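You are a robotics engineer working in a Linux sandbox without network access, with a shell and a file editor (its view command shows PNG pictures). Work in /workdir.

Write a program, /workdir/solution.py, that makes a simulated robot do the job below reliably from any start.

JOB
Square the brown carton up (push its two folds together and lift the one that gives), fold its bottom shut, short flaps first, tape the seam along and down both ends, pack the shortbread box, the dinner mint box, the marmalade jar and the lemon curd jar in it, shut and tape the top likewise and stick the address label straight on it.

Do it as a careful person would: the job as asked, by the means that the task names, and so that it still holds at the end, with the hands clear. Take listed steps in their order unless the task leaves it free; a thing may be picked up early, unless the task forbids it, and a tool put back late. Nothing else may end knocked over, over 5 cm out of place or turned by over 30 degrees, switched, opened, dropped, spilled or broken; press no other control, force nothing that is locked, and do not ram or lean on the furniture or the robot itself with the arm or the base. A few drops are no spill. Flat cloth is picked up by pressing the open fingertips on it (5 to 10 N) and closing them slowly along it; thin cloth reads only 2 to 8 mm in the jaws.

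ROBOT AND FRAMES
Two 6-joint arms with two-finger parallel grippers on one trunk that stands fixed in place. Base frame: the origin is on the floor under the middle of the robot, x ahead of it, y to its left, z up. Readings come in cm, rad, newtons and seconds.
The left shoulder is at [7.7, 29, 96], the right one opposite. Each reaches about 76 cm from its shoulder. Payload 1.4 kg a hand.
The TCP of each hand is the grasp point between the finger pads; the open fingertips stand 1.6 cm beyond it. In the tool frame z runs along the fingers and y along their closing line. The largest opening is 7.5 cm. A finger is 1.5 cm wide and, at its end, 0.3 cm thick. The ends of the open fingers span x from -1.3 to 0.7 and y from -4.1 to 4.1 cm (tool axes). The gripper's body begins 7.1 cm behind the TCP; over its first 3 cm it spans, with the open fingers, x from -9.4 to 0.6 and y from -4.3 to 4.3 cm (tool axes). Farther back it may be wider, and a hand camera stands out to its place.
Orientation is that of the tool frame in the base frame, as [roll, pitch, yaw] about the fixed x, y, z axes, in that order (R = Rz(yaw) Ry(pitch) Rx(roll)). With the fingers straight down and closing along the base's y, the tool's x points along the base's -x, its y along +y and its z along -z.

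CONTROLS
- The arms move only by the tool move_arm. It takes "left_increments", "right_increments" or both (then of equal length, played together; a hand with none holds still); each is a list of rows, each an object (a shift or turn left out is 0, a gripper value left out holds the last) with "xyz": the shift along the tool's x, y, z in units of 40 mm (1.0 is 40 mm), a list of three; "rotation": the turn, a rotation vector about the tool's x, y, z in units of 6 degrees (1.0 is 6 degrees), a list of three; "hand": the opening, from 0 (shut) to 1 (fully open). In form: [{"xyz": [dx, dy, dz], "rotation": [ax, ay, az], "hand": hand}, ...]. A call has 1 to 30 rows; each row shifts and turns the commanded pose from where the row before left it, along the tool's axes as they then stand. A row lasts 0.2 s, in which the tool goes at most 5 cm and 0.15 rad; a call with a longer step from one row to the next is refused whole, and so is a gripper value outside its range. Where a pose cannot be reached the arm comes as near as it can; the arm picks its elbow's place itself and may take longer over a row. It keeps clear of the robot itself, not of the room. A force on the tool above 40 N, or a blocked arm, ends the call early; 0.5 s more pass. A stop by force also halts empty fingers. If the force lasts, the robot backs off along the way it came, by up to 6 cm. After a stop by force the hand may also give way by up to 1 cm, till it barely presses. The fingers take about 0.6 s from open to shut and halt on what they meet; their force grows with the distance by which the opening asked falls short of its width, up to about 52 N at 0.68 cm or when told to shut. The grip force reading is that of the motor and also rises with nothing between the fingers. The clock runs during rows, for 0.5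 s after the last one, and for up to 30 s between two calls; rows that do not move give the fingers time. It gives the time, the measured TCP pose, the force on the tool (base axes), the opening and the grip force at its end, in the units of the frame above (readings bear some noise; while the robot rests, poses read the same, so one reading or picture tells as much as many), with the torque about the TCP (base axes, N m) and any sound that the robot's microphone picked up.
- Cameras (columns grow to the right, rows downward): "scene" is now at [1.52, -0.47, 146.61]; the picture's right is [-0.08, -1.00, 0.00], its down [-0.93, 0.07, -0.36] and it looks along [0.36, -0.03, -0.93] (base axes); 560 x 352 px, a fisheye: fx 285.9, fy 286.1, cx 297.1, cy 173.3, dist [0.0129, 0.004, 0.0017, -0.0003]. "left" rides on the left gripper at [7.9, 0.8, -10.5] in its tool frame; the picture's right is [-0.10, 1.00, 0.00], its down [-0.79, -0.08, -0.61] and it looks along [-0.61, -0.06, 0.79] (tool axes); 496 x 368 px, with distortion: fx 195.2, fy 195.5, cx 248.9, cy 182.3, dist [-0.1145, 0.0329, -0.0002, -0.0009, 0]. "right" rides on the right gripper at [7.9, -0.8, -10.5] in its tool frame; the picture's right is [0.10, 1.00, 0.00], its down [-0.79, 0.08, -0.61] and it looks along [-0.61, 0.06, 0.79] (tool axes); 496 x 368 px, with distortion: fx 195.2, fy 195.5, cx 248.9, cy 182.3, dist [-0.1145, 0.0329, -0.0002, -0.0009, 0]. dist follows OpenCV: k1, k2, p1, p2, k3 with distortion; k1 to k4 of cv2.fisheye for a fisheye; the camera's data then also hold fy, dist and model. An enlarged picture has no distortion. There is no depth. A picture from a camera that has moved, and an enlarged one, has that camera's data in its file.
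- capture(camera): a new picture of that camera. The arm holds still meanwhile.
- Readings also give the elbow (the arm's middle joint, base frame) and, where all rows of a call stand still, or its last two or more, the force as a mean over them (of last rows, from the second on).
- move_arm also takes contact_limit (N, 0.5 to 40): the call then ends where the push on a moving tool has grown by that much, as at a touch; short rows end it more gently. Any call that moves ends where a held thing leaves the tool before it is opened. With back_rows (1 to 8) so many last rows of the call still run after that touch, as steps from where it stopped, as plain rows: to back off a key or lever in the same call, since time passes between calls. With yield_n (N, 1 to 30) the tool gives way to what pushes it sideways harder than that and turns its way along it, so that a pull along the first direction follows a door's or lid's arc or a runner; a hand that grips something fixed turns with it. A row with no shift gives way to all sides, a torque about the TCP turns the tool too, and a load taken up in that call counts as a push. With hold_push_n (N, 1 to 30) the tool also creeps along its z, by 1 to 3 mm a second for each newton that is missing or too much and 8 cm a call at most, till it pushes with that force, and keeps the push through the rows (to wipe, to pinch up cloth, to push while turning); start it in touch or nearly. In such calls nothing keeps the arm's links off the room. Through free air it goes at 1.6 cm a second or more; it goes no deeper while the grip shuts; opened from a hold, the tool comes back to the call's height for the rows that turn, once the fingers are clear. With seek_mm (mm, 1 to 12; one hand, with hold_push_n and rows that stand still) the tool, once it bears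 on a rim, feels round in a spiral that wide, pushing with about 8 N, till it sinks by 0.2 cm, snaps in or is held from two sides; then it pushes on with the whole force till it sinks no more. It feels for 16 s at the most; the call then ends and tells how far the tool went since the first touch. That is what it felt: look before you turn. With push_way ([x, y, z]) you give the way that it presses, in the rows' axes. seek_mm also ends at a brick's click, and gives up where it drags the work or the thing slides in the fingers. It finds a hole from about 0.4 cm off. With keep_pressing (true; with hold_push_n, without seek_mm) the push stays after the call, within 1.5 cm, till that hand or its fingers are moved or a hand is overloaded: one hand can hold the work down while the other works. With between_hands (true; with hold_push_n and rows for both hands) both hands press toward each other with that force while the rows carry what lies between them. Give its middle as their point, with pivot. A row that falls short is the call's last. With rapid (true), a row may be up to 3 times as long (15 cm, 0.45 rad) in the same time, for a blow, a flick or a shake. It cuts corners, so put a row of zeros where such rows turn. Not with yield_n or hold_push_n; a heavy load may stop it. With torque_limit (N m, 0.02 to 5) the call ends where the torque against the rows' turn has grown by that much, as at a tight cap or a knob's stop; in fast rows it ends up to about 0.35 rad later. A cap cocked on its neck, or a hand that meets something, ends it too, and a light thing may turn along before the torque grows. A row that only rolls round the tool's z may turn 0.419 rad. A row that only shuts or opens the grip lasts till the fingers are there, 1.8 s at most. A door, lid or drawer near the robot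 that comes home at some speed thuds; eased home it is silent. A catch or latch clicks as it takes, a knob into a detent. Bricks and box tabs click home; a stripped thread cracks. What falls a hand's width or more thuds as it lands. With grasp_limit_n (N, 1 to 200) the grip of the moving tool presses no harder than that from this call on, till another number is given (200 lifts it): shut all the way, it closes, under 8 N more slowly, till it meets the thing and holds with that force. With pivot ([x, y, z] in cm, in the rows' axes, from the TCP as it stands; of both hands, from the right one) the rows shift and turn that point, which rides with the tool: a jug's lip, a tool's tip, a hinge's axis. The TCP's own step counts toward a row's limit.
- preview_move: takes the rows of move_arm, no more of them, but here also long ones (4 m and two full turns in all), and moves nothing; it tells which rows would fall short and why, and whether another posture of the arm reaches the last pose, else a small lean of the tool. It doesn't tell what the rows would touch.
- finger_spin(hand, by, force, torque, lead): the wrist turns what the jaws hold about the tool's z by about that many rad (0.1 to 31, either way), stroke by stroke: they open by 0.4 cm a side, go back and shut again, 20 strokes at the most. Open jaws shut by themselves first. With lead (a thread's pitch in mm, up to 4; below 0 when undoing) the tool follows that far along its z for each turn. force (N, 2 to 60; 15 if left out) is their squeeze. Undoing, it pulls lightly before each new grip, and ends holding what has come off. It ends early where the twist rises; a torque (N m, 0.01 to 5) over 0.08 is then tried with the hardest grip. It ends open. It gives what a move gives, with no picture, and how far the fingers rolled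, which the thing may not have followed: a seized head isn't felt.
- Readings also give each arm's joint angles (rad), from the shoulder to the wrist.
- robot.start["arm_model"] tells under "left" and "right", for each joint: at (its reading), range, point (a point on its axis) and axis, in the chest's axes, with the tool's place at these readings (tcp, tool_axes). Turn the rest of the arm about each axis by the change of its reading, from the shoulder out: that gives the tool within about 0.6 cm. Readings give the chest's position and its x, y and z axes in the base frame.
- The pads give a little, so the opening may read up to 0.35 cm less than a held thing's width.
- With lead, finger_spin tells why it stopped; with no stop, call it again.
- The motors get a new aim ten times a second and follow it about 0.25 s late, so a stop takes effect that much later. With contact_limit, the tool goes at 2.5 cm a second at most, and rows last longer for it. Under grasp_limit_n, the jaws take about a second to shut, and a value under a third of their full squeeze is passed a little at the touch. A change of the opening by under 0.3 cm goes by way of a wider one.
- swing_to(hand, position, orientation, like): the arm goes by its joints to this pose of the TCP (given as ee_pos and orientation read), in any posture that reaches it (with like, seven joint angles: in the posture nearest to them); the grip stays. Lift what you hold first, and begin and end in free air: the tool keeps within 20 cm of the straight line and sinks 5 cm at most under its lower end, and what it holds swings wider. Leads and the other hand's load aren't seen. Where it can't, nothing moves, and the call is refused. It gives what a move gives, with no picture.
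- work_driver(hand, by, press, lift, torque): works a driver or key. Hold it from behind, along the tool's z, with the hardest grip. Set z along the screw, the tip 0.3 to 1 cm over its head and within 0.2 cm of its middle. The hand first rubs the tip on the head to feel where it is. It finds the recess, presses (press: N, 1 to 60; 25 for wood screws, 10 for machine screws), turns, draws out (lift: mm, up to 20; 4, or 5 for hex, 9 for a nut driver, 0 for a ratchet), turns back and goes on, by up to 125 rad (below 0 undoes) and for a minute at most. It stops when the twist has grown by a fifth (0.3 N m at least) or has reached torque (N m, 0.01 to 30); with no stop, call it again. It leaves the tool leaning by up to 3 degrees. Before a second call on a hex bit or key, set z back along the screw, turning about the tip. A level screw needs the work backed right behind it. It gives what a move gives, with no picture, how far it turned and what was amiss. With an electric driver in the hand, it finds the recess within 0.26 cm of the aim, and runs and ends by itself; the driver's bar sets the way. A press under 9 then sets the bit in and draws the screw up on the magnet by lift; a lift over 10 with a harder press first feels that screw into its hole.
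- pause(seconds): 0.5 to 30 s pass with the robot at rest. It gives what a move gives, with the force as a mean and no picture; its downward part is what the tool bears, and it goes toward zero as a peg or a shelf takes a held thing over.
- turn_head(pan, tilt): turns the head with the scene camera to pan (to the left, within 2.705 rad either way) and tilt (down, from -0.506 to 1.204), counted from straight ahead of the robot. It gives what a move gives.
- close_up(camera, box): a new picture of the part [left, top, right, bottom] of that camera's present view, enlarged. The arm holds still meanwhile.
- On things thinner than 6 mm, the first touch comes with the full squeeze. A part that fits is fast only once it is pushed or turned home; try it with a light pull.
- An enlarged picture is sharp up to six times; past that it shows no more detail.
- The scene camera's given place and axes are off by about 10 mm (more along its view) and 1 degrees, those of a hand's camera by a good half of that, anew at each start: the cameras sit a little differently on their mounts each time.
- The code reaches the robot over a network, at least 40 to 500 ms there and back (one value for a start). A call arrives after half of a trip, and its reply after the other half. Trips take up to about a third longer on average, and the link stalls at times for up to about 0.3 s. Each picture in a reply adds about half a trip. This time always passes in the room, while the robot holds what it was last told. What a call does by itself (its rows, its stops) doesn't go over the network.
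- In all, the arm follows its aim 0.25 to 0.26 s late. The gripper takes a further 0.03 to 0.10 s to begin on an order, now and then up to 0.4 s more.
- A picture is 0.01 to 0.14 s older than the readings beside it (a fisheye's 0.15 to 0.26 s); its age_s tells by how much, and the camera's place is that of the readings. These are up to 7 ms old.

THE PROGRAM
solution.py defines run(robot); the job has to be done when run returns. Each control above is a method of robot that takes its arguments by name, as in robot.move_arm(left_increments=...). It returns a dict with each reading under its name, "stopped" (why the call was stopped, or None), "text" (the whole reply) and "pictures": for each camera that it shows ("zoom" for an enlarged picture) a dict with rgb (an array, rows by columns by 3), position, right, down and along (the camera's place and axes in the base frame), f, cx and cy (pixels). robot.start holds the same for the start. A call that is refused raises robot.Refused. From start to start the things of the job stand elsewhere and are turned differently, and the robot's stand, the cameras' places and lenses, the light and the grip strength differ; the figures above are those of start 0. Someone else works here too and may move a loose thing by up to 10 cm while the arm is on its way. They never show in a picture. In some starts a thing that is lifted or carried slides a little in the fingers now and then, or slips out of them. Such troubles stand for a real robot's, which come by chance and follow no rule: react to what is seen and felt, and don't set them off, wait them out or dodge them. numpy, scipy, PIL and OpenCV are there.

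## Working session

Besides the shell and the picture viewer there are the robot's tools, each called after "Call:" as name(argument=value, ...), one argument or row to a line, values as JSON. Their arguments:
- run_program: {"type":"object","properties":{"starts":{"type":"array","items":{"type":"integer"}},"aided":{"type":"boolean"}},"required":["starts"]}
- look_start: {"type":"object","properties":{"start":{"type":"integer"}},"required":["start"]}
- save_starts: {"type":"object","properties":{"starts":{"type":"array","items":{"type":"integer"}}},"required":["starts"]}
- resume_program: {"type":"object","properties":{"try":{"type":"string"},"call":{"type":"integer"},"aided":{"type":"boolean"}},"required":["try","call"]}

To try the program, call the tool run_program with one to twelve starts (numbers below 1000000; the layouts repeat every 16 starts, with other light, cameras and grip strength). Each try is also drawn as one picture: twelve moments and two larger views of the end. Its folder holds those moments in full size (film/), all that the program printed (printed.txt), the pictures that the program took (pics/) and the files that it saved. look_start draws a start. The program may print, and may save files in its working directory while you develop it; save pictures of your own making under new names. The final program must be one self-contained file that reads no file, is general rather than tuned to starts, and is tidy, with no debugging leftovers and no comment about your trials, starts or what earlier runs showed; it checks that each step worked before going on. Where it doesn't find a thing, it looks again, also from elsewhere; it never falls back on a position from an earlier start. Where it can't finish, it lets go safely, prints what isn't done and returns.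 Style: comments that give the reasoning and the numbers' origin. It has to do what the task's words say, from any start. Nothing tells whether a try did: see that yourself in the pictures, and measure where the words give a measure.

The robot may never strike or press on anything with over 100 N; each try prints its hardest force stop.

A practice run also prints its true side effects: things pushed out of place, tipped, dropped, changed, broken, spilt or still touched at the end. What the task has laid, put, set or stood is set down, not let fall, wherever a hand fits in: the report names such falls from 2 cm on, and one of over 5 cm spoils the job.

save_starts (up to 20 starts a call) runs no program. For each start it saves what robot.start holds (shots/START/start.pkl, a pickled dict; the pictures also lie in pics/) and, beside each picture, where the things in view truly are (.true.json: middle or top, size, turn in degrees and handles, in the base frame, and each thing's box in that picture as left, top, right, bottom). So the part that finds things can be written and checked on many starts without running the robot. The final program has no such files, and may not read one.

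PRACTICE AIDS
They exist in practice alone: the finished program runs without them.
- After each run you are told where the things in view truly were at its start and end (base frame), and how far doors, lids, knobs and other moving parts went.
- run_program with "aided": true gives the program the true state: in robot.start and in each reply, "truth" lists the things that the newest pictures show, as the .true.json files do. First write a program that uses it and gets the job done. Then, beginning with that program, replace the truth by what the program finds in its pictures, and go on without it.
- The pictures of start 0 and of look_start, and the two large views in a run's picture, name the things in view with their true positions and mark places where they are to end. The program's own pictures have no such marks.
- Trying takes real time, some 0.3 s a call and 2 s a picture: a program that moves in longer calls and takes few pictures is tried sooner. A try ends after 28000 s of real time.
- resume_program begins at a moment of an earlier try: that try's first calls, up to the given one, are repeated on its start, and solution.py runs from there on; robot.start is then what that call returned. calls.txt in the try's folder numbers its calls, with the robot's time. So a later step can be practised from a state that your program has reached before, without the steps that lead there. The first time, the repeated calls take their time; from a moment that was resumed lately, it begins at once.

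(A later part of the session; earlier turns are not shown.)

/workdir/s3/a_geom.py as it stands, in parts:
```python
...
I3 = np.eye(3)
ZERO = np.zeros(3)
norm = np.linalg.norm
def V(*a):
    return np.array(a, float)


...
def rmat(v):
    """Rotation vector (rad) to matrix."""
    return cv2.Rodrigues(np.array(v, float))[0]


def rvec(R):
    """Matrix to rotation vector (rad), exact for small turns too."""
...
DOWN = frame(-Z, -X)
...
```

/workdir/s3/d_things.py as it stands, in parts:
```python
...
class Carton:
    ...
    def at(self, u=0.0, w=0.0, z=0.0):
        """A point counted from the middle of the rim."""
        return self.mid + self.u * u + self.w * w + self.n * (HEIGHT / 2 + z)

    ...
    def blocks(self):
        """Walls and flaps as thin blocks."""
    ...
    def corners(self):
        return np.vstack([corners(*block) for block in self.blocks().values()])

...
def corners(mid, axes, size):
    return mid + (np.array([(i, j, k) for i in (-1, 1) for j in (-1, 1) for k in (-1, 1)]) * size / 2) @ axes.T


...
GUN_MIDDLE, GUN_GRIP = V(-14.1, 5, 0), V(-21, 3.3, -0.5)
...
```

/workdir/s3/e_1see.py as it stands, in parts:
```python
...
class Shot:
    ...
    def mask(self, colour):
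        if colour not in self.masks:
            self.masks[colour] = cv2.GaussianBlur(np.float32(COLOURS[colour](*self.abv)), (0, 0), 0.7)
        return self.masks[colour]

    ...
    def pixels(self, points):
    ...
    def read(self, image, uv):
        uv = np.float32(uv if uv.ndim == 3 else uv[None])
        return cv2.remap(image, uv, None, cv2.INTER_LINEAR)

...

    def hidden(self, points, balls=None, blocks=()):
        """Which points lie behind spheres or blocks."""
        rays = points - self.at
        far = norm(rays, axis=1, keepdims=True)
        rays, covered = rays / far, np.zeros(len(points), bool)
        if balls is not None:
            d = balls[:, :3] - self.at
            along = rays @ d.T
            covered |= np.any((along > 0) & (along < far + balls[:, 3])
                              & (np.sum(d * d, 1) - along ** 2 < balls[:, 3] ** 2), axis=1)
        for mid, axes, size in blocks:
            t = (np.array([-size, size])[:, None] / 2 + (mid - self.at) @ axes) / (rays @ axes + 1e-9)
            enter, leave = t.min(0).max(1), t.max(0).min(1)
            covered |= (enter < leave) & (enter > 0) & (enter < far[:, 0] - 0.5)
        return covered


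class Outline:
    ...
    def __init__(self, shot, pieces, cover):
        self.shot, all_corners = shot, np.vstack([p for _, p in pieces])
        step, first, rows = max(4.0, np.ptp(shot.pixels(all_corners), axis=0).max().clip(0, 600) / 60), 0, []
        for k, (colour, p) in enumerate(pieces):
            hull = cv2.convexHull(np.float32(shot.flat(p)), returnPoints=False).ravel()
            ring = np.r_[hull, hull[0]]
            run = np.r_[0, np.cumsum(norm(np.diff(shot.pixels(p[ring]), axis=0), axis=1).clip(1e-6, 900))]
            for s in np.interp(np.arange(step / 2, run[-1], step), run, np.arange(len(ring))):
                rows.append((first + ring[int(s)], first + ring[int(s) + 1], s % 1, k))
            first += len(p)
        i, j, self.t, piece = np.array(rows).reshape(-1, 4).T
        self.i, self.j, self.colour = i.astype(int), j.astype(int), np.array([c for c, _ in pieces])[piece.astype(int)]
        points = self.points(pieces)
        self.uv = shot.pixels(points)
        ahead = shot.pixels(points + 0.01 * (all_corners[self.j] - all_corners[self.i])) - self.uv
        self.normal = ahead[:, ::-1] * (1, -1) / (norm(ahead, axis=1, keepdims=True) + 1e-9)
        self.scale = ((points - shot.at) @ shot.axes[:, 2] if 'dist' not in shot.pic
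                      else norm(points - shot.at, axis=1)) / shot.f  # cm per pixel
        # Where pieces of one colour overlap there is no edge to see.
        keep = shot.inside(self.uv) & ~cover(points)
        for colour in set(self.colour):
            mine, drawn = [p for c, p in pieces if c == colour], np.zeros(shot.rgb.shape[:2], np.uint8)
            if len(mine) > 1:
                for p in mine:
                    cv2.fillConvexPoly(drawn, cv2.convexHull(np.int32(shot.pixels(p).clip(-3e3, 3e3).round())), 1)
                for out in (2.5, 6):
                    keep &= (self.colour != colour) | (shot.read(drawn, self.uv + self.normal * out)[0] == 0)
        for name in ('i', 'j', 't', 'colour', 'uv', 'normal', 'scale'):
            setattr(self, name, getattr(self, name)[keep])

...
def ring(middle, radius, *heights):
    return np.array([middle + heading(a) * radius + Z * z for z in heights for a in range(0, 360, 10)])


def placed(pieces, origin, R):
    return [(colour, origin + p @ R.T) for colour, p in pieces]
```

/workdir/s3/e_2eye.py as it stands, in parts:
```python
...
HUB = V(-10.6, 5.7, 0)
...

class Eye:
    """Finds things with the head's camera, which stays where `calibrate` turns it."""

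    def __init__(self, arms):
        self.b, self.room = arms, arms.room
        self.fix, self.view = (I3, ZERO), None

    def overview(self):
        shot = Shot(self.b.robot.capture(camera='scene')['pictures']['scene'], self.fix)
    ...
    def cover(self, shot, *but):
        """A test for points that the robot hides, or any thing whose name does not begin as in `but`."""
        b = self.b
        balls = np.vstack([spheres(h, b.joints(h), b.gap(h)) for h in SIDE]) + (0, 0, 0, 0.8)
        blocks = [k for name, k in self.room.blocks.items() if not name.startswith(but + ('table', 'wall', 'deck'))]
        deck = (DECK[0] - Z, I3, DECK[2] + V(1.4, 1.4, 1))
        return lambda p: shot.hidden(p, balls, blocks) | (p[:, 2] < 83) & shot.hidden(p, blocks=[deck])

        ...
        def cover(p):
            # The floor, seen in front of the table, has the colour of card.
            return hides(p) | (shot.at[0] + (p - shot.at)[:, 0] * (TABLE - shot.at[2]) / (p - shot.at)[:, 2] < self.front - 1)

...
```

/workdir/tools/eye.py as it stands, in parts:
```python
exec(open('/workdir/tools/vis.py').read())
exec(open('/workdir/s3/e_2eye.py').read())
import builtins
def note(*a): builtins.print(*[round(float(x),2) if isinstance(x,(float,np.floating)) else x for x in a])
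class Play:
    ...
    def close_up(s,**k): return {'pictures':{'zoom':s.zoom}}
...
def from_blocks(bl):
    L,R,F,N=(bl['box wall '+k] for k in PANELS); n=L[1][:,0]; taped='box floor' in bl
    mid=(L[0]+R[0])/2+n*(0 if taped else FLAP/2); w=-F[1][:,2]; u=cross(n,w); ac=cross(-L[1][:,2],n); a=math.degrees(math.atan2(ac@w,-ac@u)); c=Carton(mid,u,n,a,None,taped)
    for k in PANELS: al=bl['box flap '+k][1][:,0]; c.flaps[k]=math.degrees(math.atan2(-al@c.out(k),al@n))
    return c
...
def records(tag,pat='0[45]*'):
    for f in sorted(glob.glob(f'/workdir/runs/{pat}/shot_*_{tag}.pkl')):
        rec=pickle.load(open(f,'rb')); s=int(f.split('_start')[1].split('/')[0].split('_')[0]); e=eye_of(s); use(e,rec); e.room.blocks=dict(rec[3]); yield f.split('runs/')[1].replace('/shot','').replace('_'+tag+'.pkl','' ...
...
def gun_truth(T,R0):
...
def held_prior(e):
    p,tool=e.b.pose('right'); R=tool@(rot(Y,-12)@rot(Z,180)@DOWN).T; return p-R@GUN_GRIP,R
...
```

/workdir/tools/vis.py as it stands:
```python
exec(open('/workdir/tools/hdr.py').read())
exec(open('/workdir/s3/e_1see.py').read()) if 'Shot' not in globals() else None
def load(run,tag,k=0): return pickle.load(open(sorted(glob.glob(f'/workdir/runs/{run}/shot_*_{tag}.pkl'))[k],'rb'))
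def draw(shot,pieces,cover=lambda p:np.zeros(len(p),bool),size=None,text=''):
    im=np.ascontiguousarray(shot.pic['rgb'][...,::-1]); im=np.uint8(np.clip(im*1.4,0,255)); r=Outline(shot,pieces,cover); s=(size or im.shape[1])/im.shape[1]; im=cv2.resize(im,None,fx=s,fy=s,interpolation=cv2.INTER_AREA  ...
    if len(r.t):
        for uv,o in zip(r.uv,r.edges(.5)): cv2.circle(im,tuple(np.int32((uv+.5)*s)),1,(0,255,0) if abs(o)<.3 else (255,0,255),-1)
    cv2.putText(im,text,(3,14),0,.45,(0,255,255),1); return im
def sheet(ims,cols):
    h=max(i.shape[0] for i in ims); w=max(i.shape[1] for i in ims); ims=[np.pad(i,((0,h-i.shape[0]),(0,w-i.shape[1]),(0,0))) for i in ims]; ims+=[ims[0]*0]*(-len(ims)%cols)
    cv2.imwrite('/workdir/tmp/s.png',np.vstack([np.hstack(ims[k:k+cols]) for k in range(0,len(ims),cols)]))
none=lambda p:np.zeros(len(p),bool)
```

View /workdir/tmp/s.png

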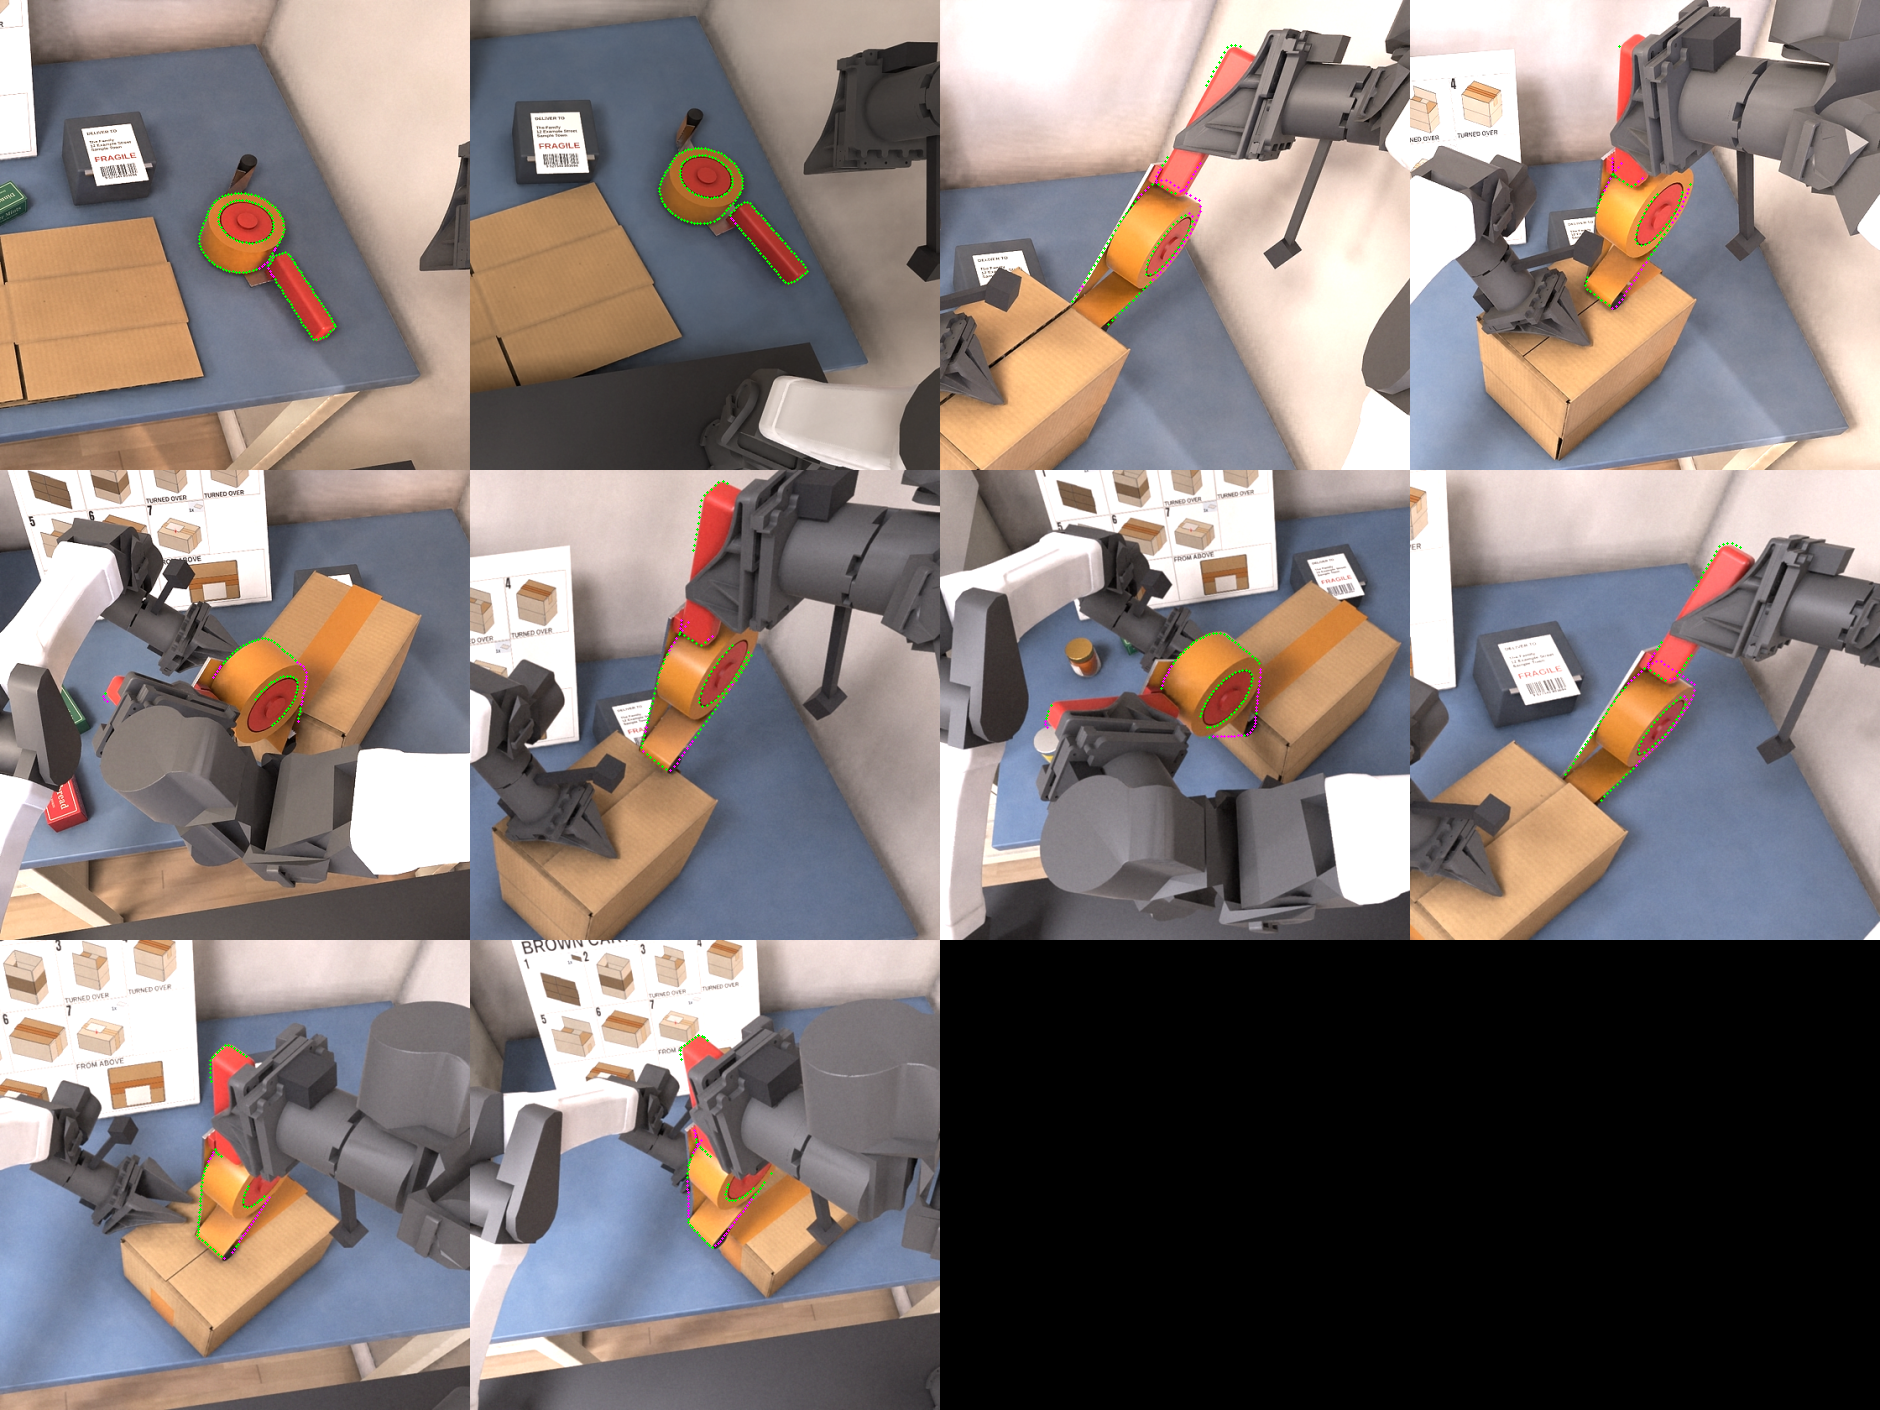

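```bash
cd /workdir && python3 - <<'E'
s=open('s3/e_2eye.py').read()
a=s.index("HUB = "); b=s.index("class Eye")
s=s[:a]+'''HUB = V(-10.55, 5.8, 0)
HANDLE = np.vstack([corners(V(-23, 3.25, 0), I3, V(12.4, 1.65, 2.5) + 0.6 * k) for k in I3])
GUN_LOOK = [('roll', ring(HUB, 5.4, -2.4, 2.4)), ('red', ring(HUB, 3.88, 2.45)), ('red', HANDLE)]
# From the side, the tape shows on its way from the roll to the roller.
TAPING_LOOK = [('roll', np.vstack([GUN_LOOK[0][1], ring(ZERO, 1.2, -2.4, 2.4)]))] + GUN_LOOK[1:]


'''+s[b:]+'''
    def held_gun(self, roller, R):
        """How well the gun in the hand is seen, and its place. The fingers are within a centimetre
        and 5 degrees of where they read, which settles what the picture leaves open."""
        shot = self.close_up(roller + R @ GUN_MIDDLE, 44)
        pieces, grip = GUN_LOOK if R[2, 2] > 0.7 else TAPING_LOOK, roller + R @ GUN_GRIP

        def pose(v):
            return grip + v[:3] - rmat(v[3:]) @ R @ GUN_GRIP, rmat(v[3:]) @ R

        v, support, length = fit(shot, lambda v: placed(pieces, *pose(v)), V(0.6, 0.6, 0.6, 0.07, 0.07, 0.07),
                                 self.cover(shot, 'gun'), (3, 2.2, 1.5, 1, 0.7, 0.5, 0.4))
        return (support * min(1, length / 40), *pose(v))
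'''
open('s3/e_2eye.py','w').write(s)
E
cat > tmp/m10.py <<'E'
exec(open('/workdir/tools/eye.py').read())
ims=[]
for k,(name,e,sh,T) in enumerate(records('gun',sys.argv[1])):
    G,R0=held_prior(e); t=gun_truth(T,R0)
    if not t or norm(t[0]-G)>8:
        R0=e.b.pose('right')[1]@DOWN.T; G=e.b.pose('right')[0]-R0@GUN_GRIP; t=gun_truth(T,R0)
    if not t or norm(t[0]-G)>8: print(name,'skip'); continue
    c=from_blocks(e.room.blocks); A=np.column_stack([c.u,c.w,Z]); q,p,R=e.held_gun(G,R0)
    note(name,'at',(t[0]-c.at())@A,'prior',(G-t[0])@A,'q',q,'err',(p-t[0])@A,(np.degrees(rvec(R@t[1].T))@A).round())
    if norm(p-t[0])>.9: ims.append(draw(sh,placed(GUN_LOOK if R[2, 2] > 0.7 else TAPING_LOOK,p,R),e.cover(sh,'gun'),380,name))
sheet(ims[:15],5)
E
python3 tmp/m10.py '05[39]*' | sed 's/  */ /g'
```

```text
053_start0_096 at [-27.2 6.3 -10.5] prior [1.3 0.3 0.4] q 0.97 err [ 0.3 -0.1 0.3] [-1. 1. 1.]
053_start0_107 at [-17.8 1.3 3. ] prior [-1.4 -1.8 -0.7] q 0.65 err [-0.4 -0.2 -0.5] [ 0. -1. -0.]
053_start0_112 at [-16.2 -0.1 -4.9] prior [-1.7 -1.8 -0.5] q 0.66 err [-0.6 -0.3 -0.6] [-0. -2. 0.]
053_start0_113 at [-16.3 -0.1 -5.1] prior [-1.5 -1.9 -0.3] q 0.66 err [-0.5 -0.3 -0.4] [ 0. -2. 0.]
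053_start0_115 at [-14.8 -0. -4.8] prior [-1.6 -1.9 -0.4] q 0.66 err [-0.7 -0.3 -0.5] [ 0. -2. 0.]
053_start0_116 at [-14.8 -0. -4.8] prior [-1.6 -1.9 -0.4] q 0.65 err [-0.6 -0.3 -0.5] [ 0. -2. 0.]
053_start0_118 at [-13.8 -0.2 -4.8] prior [-1.2 -1.8 -0.2] q 0.65 err [-0.3 -0.3 -0.3] [-0. -1. 1.]
053_start0_120 at [-13.5 0.2 -1.1] prior [-1. -1.7 -0. ] q 0.52 err [ 1.9 -1.5 0.6] [-3. 6. 17.]
053_start0_122 at [-10.4 -0.1 2.1] prior [-1.6 -1.6 0.9] q 0.67 err [-0.2 0.2 -0.1] [-2. 0. -2.]
053_start0_123 at [-10.4 -0.1 2.1] prior [-1.6 -1.6 0.9] q 0.7 err [-0.2 0.3 -0.1] [-2. 0. -2.]
053_start0_125 at [-10.4 -0.1 1.8] prior [-1.5 -1.8 0.7] q 0.76 err [-0.2 -0.4 -0.1] [1. 0. 0.]
053_start0_127 at [-2.8 -0.2 1.5] prior [-1.3 -1.7 0.6] q 0.71 err [-0.2 -0.2 0.1] [-0. -0. -2.]
053_start0_128 at [-2.8 -0.2 1.5] prior [-1.3 -1.7 0.6] q 0.71 err [-0.1 -0.2 0.1] [-0. -0. -2.]
053_start0_133 at [3. 0.2 1.5] prior [-1.1 -1.9 0.7] q 0.7 err [-0.2 -0.8 -0. ] [2. 0. 1.]
053_start0_134 at [3. 0.2 1.5] prior [-1.1 -1.9 0.7] q 0.71 err [-0.2 -0.8 -0. ] [2. 0. 2.]
053_start0_136 at [10. -0.4 1.5] prior [-0.8 -1.8 1.1] q 0.23 err [ 0.1 -1. 0. ] [ 1. 0. -2.]
053_start0_137 at [10. -0.4 1.5] prior [-0.8 -1.8 1.1] q 0.25 err [0.1 0.8 0.2] [-3. 0. -1.]
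053_start0_139 at [14. 0.5 -1. ] prior [-0.5 -2.5 1.5] q 0.73 err [-0.3 -0.4 -0. ] [ 0. 0. -0.]
053_start0_140 at [14. 0.5 -1. ] prior [-0.5 -2.5 1.5] q 0.72 err [-0.2 -0.3 0. ] [0. 0. 0.]
053_start0_142 at [13.6 -0.3 -1.2] prior [-0.8 -2.4 1.7] q 0.72 err [-0.5 -0.2 0.1] [ 0. -1. 1.]
053_start0_144 at [11.2 -1.6 -3.7] prior [-0.6 -2.3 1.8] q 0.74 err [-0.5 -0.2 0.2] [-0. -1. 0.]
053_start0_146 at [11.5 -1.5 -4. ] prior [-1. -2.3 1.8] q 0.66 err [ 0.1 -0.5 0.1] [1. 1. 0.]
053_start0_148 at [16.5 -0.5 6.6] prior [-1.6 -1.8 0.8] q 0.39 err [ 2.6 -6.2 2.5] [18. 5. -2.]
053_start0_154 at [-22.9 -4. -9. ] prior [1.8 0.1 1.7] q 0.97 err [ 0.2 0. -0.1] [-1. 2. 1.]
053_start3_075 at [-27.2 -6.6 -11.1] prior [0.3 0.4 0.4] q 0.96 err [ 0.2 -0. -0. ] [ 0. -1. 1.]
053_start3_086 at [-19. 0.6 2.1] prior [ 0.2 -1.1 0.1] q 0.62 err [-0.2 -0.1 -0.3] [ 1. 1. -1.]
053_start3_091 at [-16. -0.1 -5.1] prior [-0.1 -1.1 0.2] q 0.66 err [ 1.3 -0.8 0.8] [-5. 5. 13.]
053_start3_092 at [-16. -0.1 -5.1] prior [-0.1 -1.1 0.2] q 0.63 err [ 1.3 -0.8 0.8] [-5. 5. 13.]
053_start3_094 at [-14.9 -0.2 -5. ] prior [-0.1 -1. 0.2] q 0.62 err [ 1.5 -0.9 0.9] [-4. 6. 12.]
053_start3_095 at [-14.9 -0.2 -5. ] prior [-0.1 -1. 0.2] q 0.64 err [ 1.5 -0.9 0.9] [-5. 6. 13.]
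053_start3_097 at [-13.6 -0.2 -4.9] prior [ 0.1 -1. 0.2] q 0.66 err [ 1.8 -1. 1.1] [-4. 7. 13.]
053_start3_099 at [-13.5 0.2 -0.9] prior [ 0.6 -1.2 0.3] q 0.61 err [ 0.6 -0.7 0.1] [1. 3. 2.]
053_start3_101 at [-10.7 0.6 2.7] prior [ 0.3 -1.6 -0.3] q 0.75 err [-0.1 -0.3 -0.3] [1. 1. 1.]
053_start3_102 at [-10.7 0.6 2.7] prior [ 0.3 -1.6 -0.3] q 0.75 err [-0.2 -0.3 -0.3] [1. 1. 1.]
053_start3_104 at [-10.1 0.1 1.9] prior [-0. -1.7 -0.3] q 0.68 err [-0.4 -0.2 -0.2] [ 1. 0. -0.]
053_start3_106 at [-2.9 -0.4 1.5] prior [ 0.1 -1.7 -0.3] q 0.79 err [-0.2 -0.1 -0.3] [ 1. 1. -1.]
053_start3_107 at [-2.9 -0.4 1.5] prior [ 0.1 -1.7 -0.3] q 0.78 err [-0.2 -0.1 -0.3] [ 1. 1. -2.]
053_start3_112 at [3.6 0.2 1.5] prior [-0.4 -2.1 -0.4] q 0.73 err [-0.3 -0.4 -0.4] [2. 1. 1.]
053_start3_113 at [3.6 0.2 1.5] prior [-0.4 -2.1 -0.4] q 0.74 err [-0.3 -0.4 -0.5] [2. 1. 1.]
053_start3_115 at [10.5 -0.3 1.5] prior [-1.1 -2. 0.1] q 0.21 err [-0.5 -0.5 -0.6] [ 2. 0. -2.]
053_start3_116 at [10.5 -0.3 1.5] prior [-1.1 -2. 0.1] q 0.2 err [-1.1 -0.3 -0.3] [ 2. -1. -1.]
053_start3_118 at [13.7 -0.5 -0.8] prior [-1. -1.4 0.7] q 0.7 err [-1. -0.1 0.1] [ 0. -3. -0.]
053_start3_119 at [13.7 -0.5 -0.8] prior [-1. -1.4 0.7] q 0.71 err [-0.9 -0.1 0.1] [ 0. -3. -0.]
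053_start3_121 at [13.5 0. -0.8] prior [-1.1 -1.5 0.7] q 0.69 err [-1. -0.1 0.1] [ 1. -4. 0.]
053_start3_123 at [13.3 -0.2 -4.1] prior [-1.4 -1.4 1. ] q 0.74 err [-0.5 -0.1 0. ] [ 0. -1. -1.]
053_start3_125 at [13.2 0.1 -4.2] prior [-1.5 -1.4 0.7] q 0.66 err [-0.2 -0.2 -0.2] [ 1. 0. -0.]
053_start3_127 at [16.6 0.3 6.8] prior [-1.6 -1.6 -0.2] q 0.67 err [-0.2 0. -0.4] [ 1. 1. -2.]
053_start3_133 at [-26.1 -6.6 -9.7] prior [0.4 0. 0.5] q 0.94 err [ 0.4 0.1 -0. ] [-0. 0. 1.]
059_start3_251 at [-18.8 0.9 2.4] prior [-0. -1.2 0. ] q 0.66 err [-0.2 -0.3 -0.3] [ 1. 1. -0.]
059_start3_256 at [-16.5 -0.2 -4.5] prior [-0.1 -1.2 0.2] q 0.66 err [ 2.4 -1.1 1.4] [-4. 9. 13.]
059_start3_257 at [-16.4 -0.2 -4.4] prior [-0.2 -1.2 0.1] q 0.66 err [ 2.2 -1.2 1.4] [-4. 9. 13.]
059_start3_259 at [-15.1 -0.1 -5. ] prior [-0. -1.2 0.2] q 0.68 err [ 2.5 -1.2 1.4] [-5. 10. 14.]
059_start3_260 at [-15.1 -0.1 -5. ] prior [-0. -1.2 0.2] q 0.68 err [ 2.6 -1.2 1.6] [-4. 10. 14.]
059_start3_262 at [-13.8 -0.1 -4.9] prior [ 0.2 -1.2 0.3] q 0.63 err [ 2.8 -1.3 1.8] [-4. 11. 13.]
059_start3_264 at [-13.6 0.1 -0.8] prior [ 0.6 -1.3 0.3] q 0.53 err [ 3. -1.6 1.4] [-3. 10. 16.]
059_start3_266 at [-10.6 0.4 2.8] prior [-0. -1.6 -0.1] q 0.69 err [-0.4 -0.2 -0.2] [1. 0. 1.]
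059_start3_267 at [-10.6 0.4 2.8] prior [-0. -1.6 -0.1] q 0.67 err [-0.4 -0.3 -0.3] [1. 0. 1.]
059_start3_269 at [-10.7 -0.2 1.7] prior [ 0.1 -1.7 -0.2] q 0.68 err [-0.3 -0.4 -0.4] [1. 1. 1.]
059_start3_271 at [-3.2 -0.1 1.4] prior [ 0. -2. -0.3] q 0.73 err [-0.4 -0.4 -0.4] [1. 0. 2.]
059_start3_272 at [-3.2 -0.1 1.4] prior [ 0. -2. -0.3] q 0.73 err [-0.2 -0.4 -0.4] [1. 1. 2.]
059_start3_277 at [ 3.4 -0.3 1.5] prior [-0.4 -1.9 -0.3] q 0.51 err [ 0.2 -0.4 -0.5] [ 1. 1. -17.]
059_start3_278 at [ 3.4 -0.3 1.5] prior [-0.4 -1.9 -0.3] q 0.52 err [ 0.2 -0.4 -0.5] [ 1. 1. -17.]
059_start3_280 at [10.4 -0.2 1.5] prior [-0.9 -1.8 0.2] q 0.11 err [-0.9 -1.5 -0.3] [ 4. -1. -1.]
059_start3_281 at [10.4 -0.2 1.5] prior [-0.9 -1.8 0.2] q 0.11 err [-0.9 -1.5 -0.3] [ 4. -1. -1.]
059_start3_283 at [13.6 -0.3 -0.8] prior [-0.7 -1.5 0.8] q 0.72 err [-0.4 -0.3 0. ] [ 1. -1. -1.]
059_start3_284 at [13.6 -0.3 -0.8] prior [-0.7 -1.5 0.8] q 0.72 err [-0.4 -0.3 0.1] [ 1. -1. -0.]
059_start3_286 at [13.6 -0.2 -0.9] prior [-1.1 -1.4 0.9] q 0.76 err [-0.5 -0.3 0.1] [ 1. -1. -0.]
059_start3_288 at [13.5 -0. -4. ] prior [-1.2 -1.4 1. ] q 0.77 err [-0.4 -0.3 -0.1] [ 1. -1. -1.]
059_start3_290 at [13.6 0. -4.2] prior [-1.5 -1.4 0.8] q 0.75 err [-0.3 -0.2 -0.3] [ 0. -0. -1.]
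059_start3_292 at [16.7 0.7 7. ] prior [-1.7 -1.9 -0.1] q 0.62 err [-0.5 -0.4 -0.8] [2. 0. 4.]
059_start3_298 at [-27.6 -1.6 -0.8] prior [ 0.5 -0. 0.6] q 0.92 err [ 0.1 -0.1 -0.1] [ 0. -0. 1.]
059_start3_309 at [-44.6 6.5 -1.7] prior [0.6 0.2 0.1] q 0.96 err [ 0.2 -0.2 0.2] [ 0. 0. -0.]
```

```bash
cd /workdir && python3 - <<'E'
s=open('s3/e_1see.py').read()
s=s.replace('''    def hidden(self, points''','''    def silhouette(self, pieces):
        drawn = np.zeros(self.rgb.shape[:2], np.uint8)
        for p in pieces:
            cv2.fillConvexPoly(drawn, cv2.convexHull(np.int32(self.pixels(p).clip(-3e3, 3e3).round())), 1)
        return drawn

    def hidden(self, points''')
s=s.replace('''            mine, drawn = [p for c, p in pieces if c == colour], np.zeros(shot.rgb.shape[:2], np.uint8)
            if len(mine) > 1:
                for p in mine:
                    cv2.fillConvexPoly(drawn, cv2.convexHull(np.int32(shot.pixels(p).clip(-3e3, 3e3).round())), 1)
''','''            mine = [p for c, p in pieces if c == colour]
            if len(mine) > 1:
                drawn = shot.silhouette(mine)
''')
open('s3/e_1see.py','w').write(s)
s=open('s3/e_2eye.py').read()
s=s.replace('''        pieces, grip = GUN_LOOK''','''        # Seen at a slant, the roll's face is as pale as card.
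        carton = shot.silhouette(corners(mid, axes, size + 1) for k, (mid, axes, size) in self.room.blocks.items() if 'box' in k)
        shot.masks['roll'] = np.maximum(shot.mask('roll'), shot.mask('card') * (1 - carton))
        pieces, grip = GUN_LOOK''')
open('s3/e_2eye.py','w').write(s)
s=open('tmp/m10.py').read()
s=s.replace("    note(name,","    if norm(p-t[0])>.75 or q<.6: note(name,")
open('tmp/m10.py','w').write(s)
E
python3 tmp/m10.py '05[39]*' | sed 's/  */ /g'
```

```text
053_start0_133 at [3. 0.2 1.5] prior [-1.1 -1.9 0.7] q 0.7 err [-0.2 -0.8 -0. ] [2. 0. 2.]
053_start0_134 at [3. 0.2 1.5] prior [-1.1 -1.9 0.7] q 0.7 err [-0.2 -0.8 0. ] [2. 0. 2.]
053_start0_136 at [10. -0.4 1.5] prior [-0.8 -1.8 1.1] q 0.23 err [ 0.1 -1. 0. ] [ 1. 0. -2.]
053_start0_137 at [10. -0.4 1.5] prior [-0.8 -1.8 1.1] q 0.25 err [0.1 0.8 0.2] [-3. 0. -1.]
053_start0_148 at [16.5 -0.5 6.6] prior [-1.6 -1.8 0.8] q 0.57 err [ 0. -0.8 0. ] [1. 0. 3.]
053_start3_115 at [10.5 -0.3 1.5] prior [-1.1 -2. 0.1] q 0.21 err [-0.5 -0.5 -0.6] [ 2. 0. -2.]
053_start3_116 at [10.5 -0.3 1.5] prior [-1.1 -2. 0.1] q 0.2 err [-1.1 -0.3 -0.3] [ 2. -1. -1.]
053_start3_118 at [13.7 -0.5 -0.8] prior [-1. -1.4 0.7] q 0.71 err [-1. -0.1 0.2] [ 0. -3. -0.]
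053_start3_119 at [13.7 -0.5 -0.8] prior [-1. -1.4 0.7] q 0.71 err [-0.9 -0.1 0.2] [ 0. -3. -0.]
053_start3_121 at [13.5 0. -0.8] prior [-1.1 -1.5 0.7] q 0.71 err [-0.8 -0.1 0.1] [ 1. -3. 0.]
059_start3_257 at [-16.4 -0.2 -4.4] prior [-0.2 -1.2 0.1] q 0.77 err [-0.7 -0.1 -0.6] [ 1. -1. -1.]
059_start3_277 at [ 3.4 -0.3 1.5] prior [-0.4 -1.9 -0.3] q 0.5 err [ 0.1 -0.4 -0.5] [ 1. 1. -17.]
059_start3_278 at [ 3.4 -0.3 1.5] prior [-0.4 -1.9 -0.3] q 0.54 err [ 0.1 -0.4 -0.5] [ 1. 1. -17.]
059_start3_280 at [10.4 -0.2 1.5] prior [-0.9 -1.8 0.2] q 0.11 err [-0.9 -1.5 -0.3] [ 4. -1. -1.]
059_start3_281 at [10.4 -0.2 1.5] prior [-0.9 -1.8 0.2] q 0.11 err [-0.9 -1.5 -0.3] [ 4. -1. -1.]
059_start3_292 at [16.7 0.7 7. ] prior [-1.7 -1.9 -0.1] q 0.62 err [-0.5 -0.4 -0.8] [2. 0. 4.]
```

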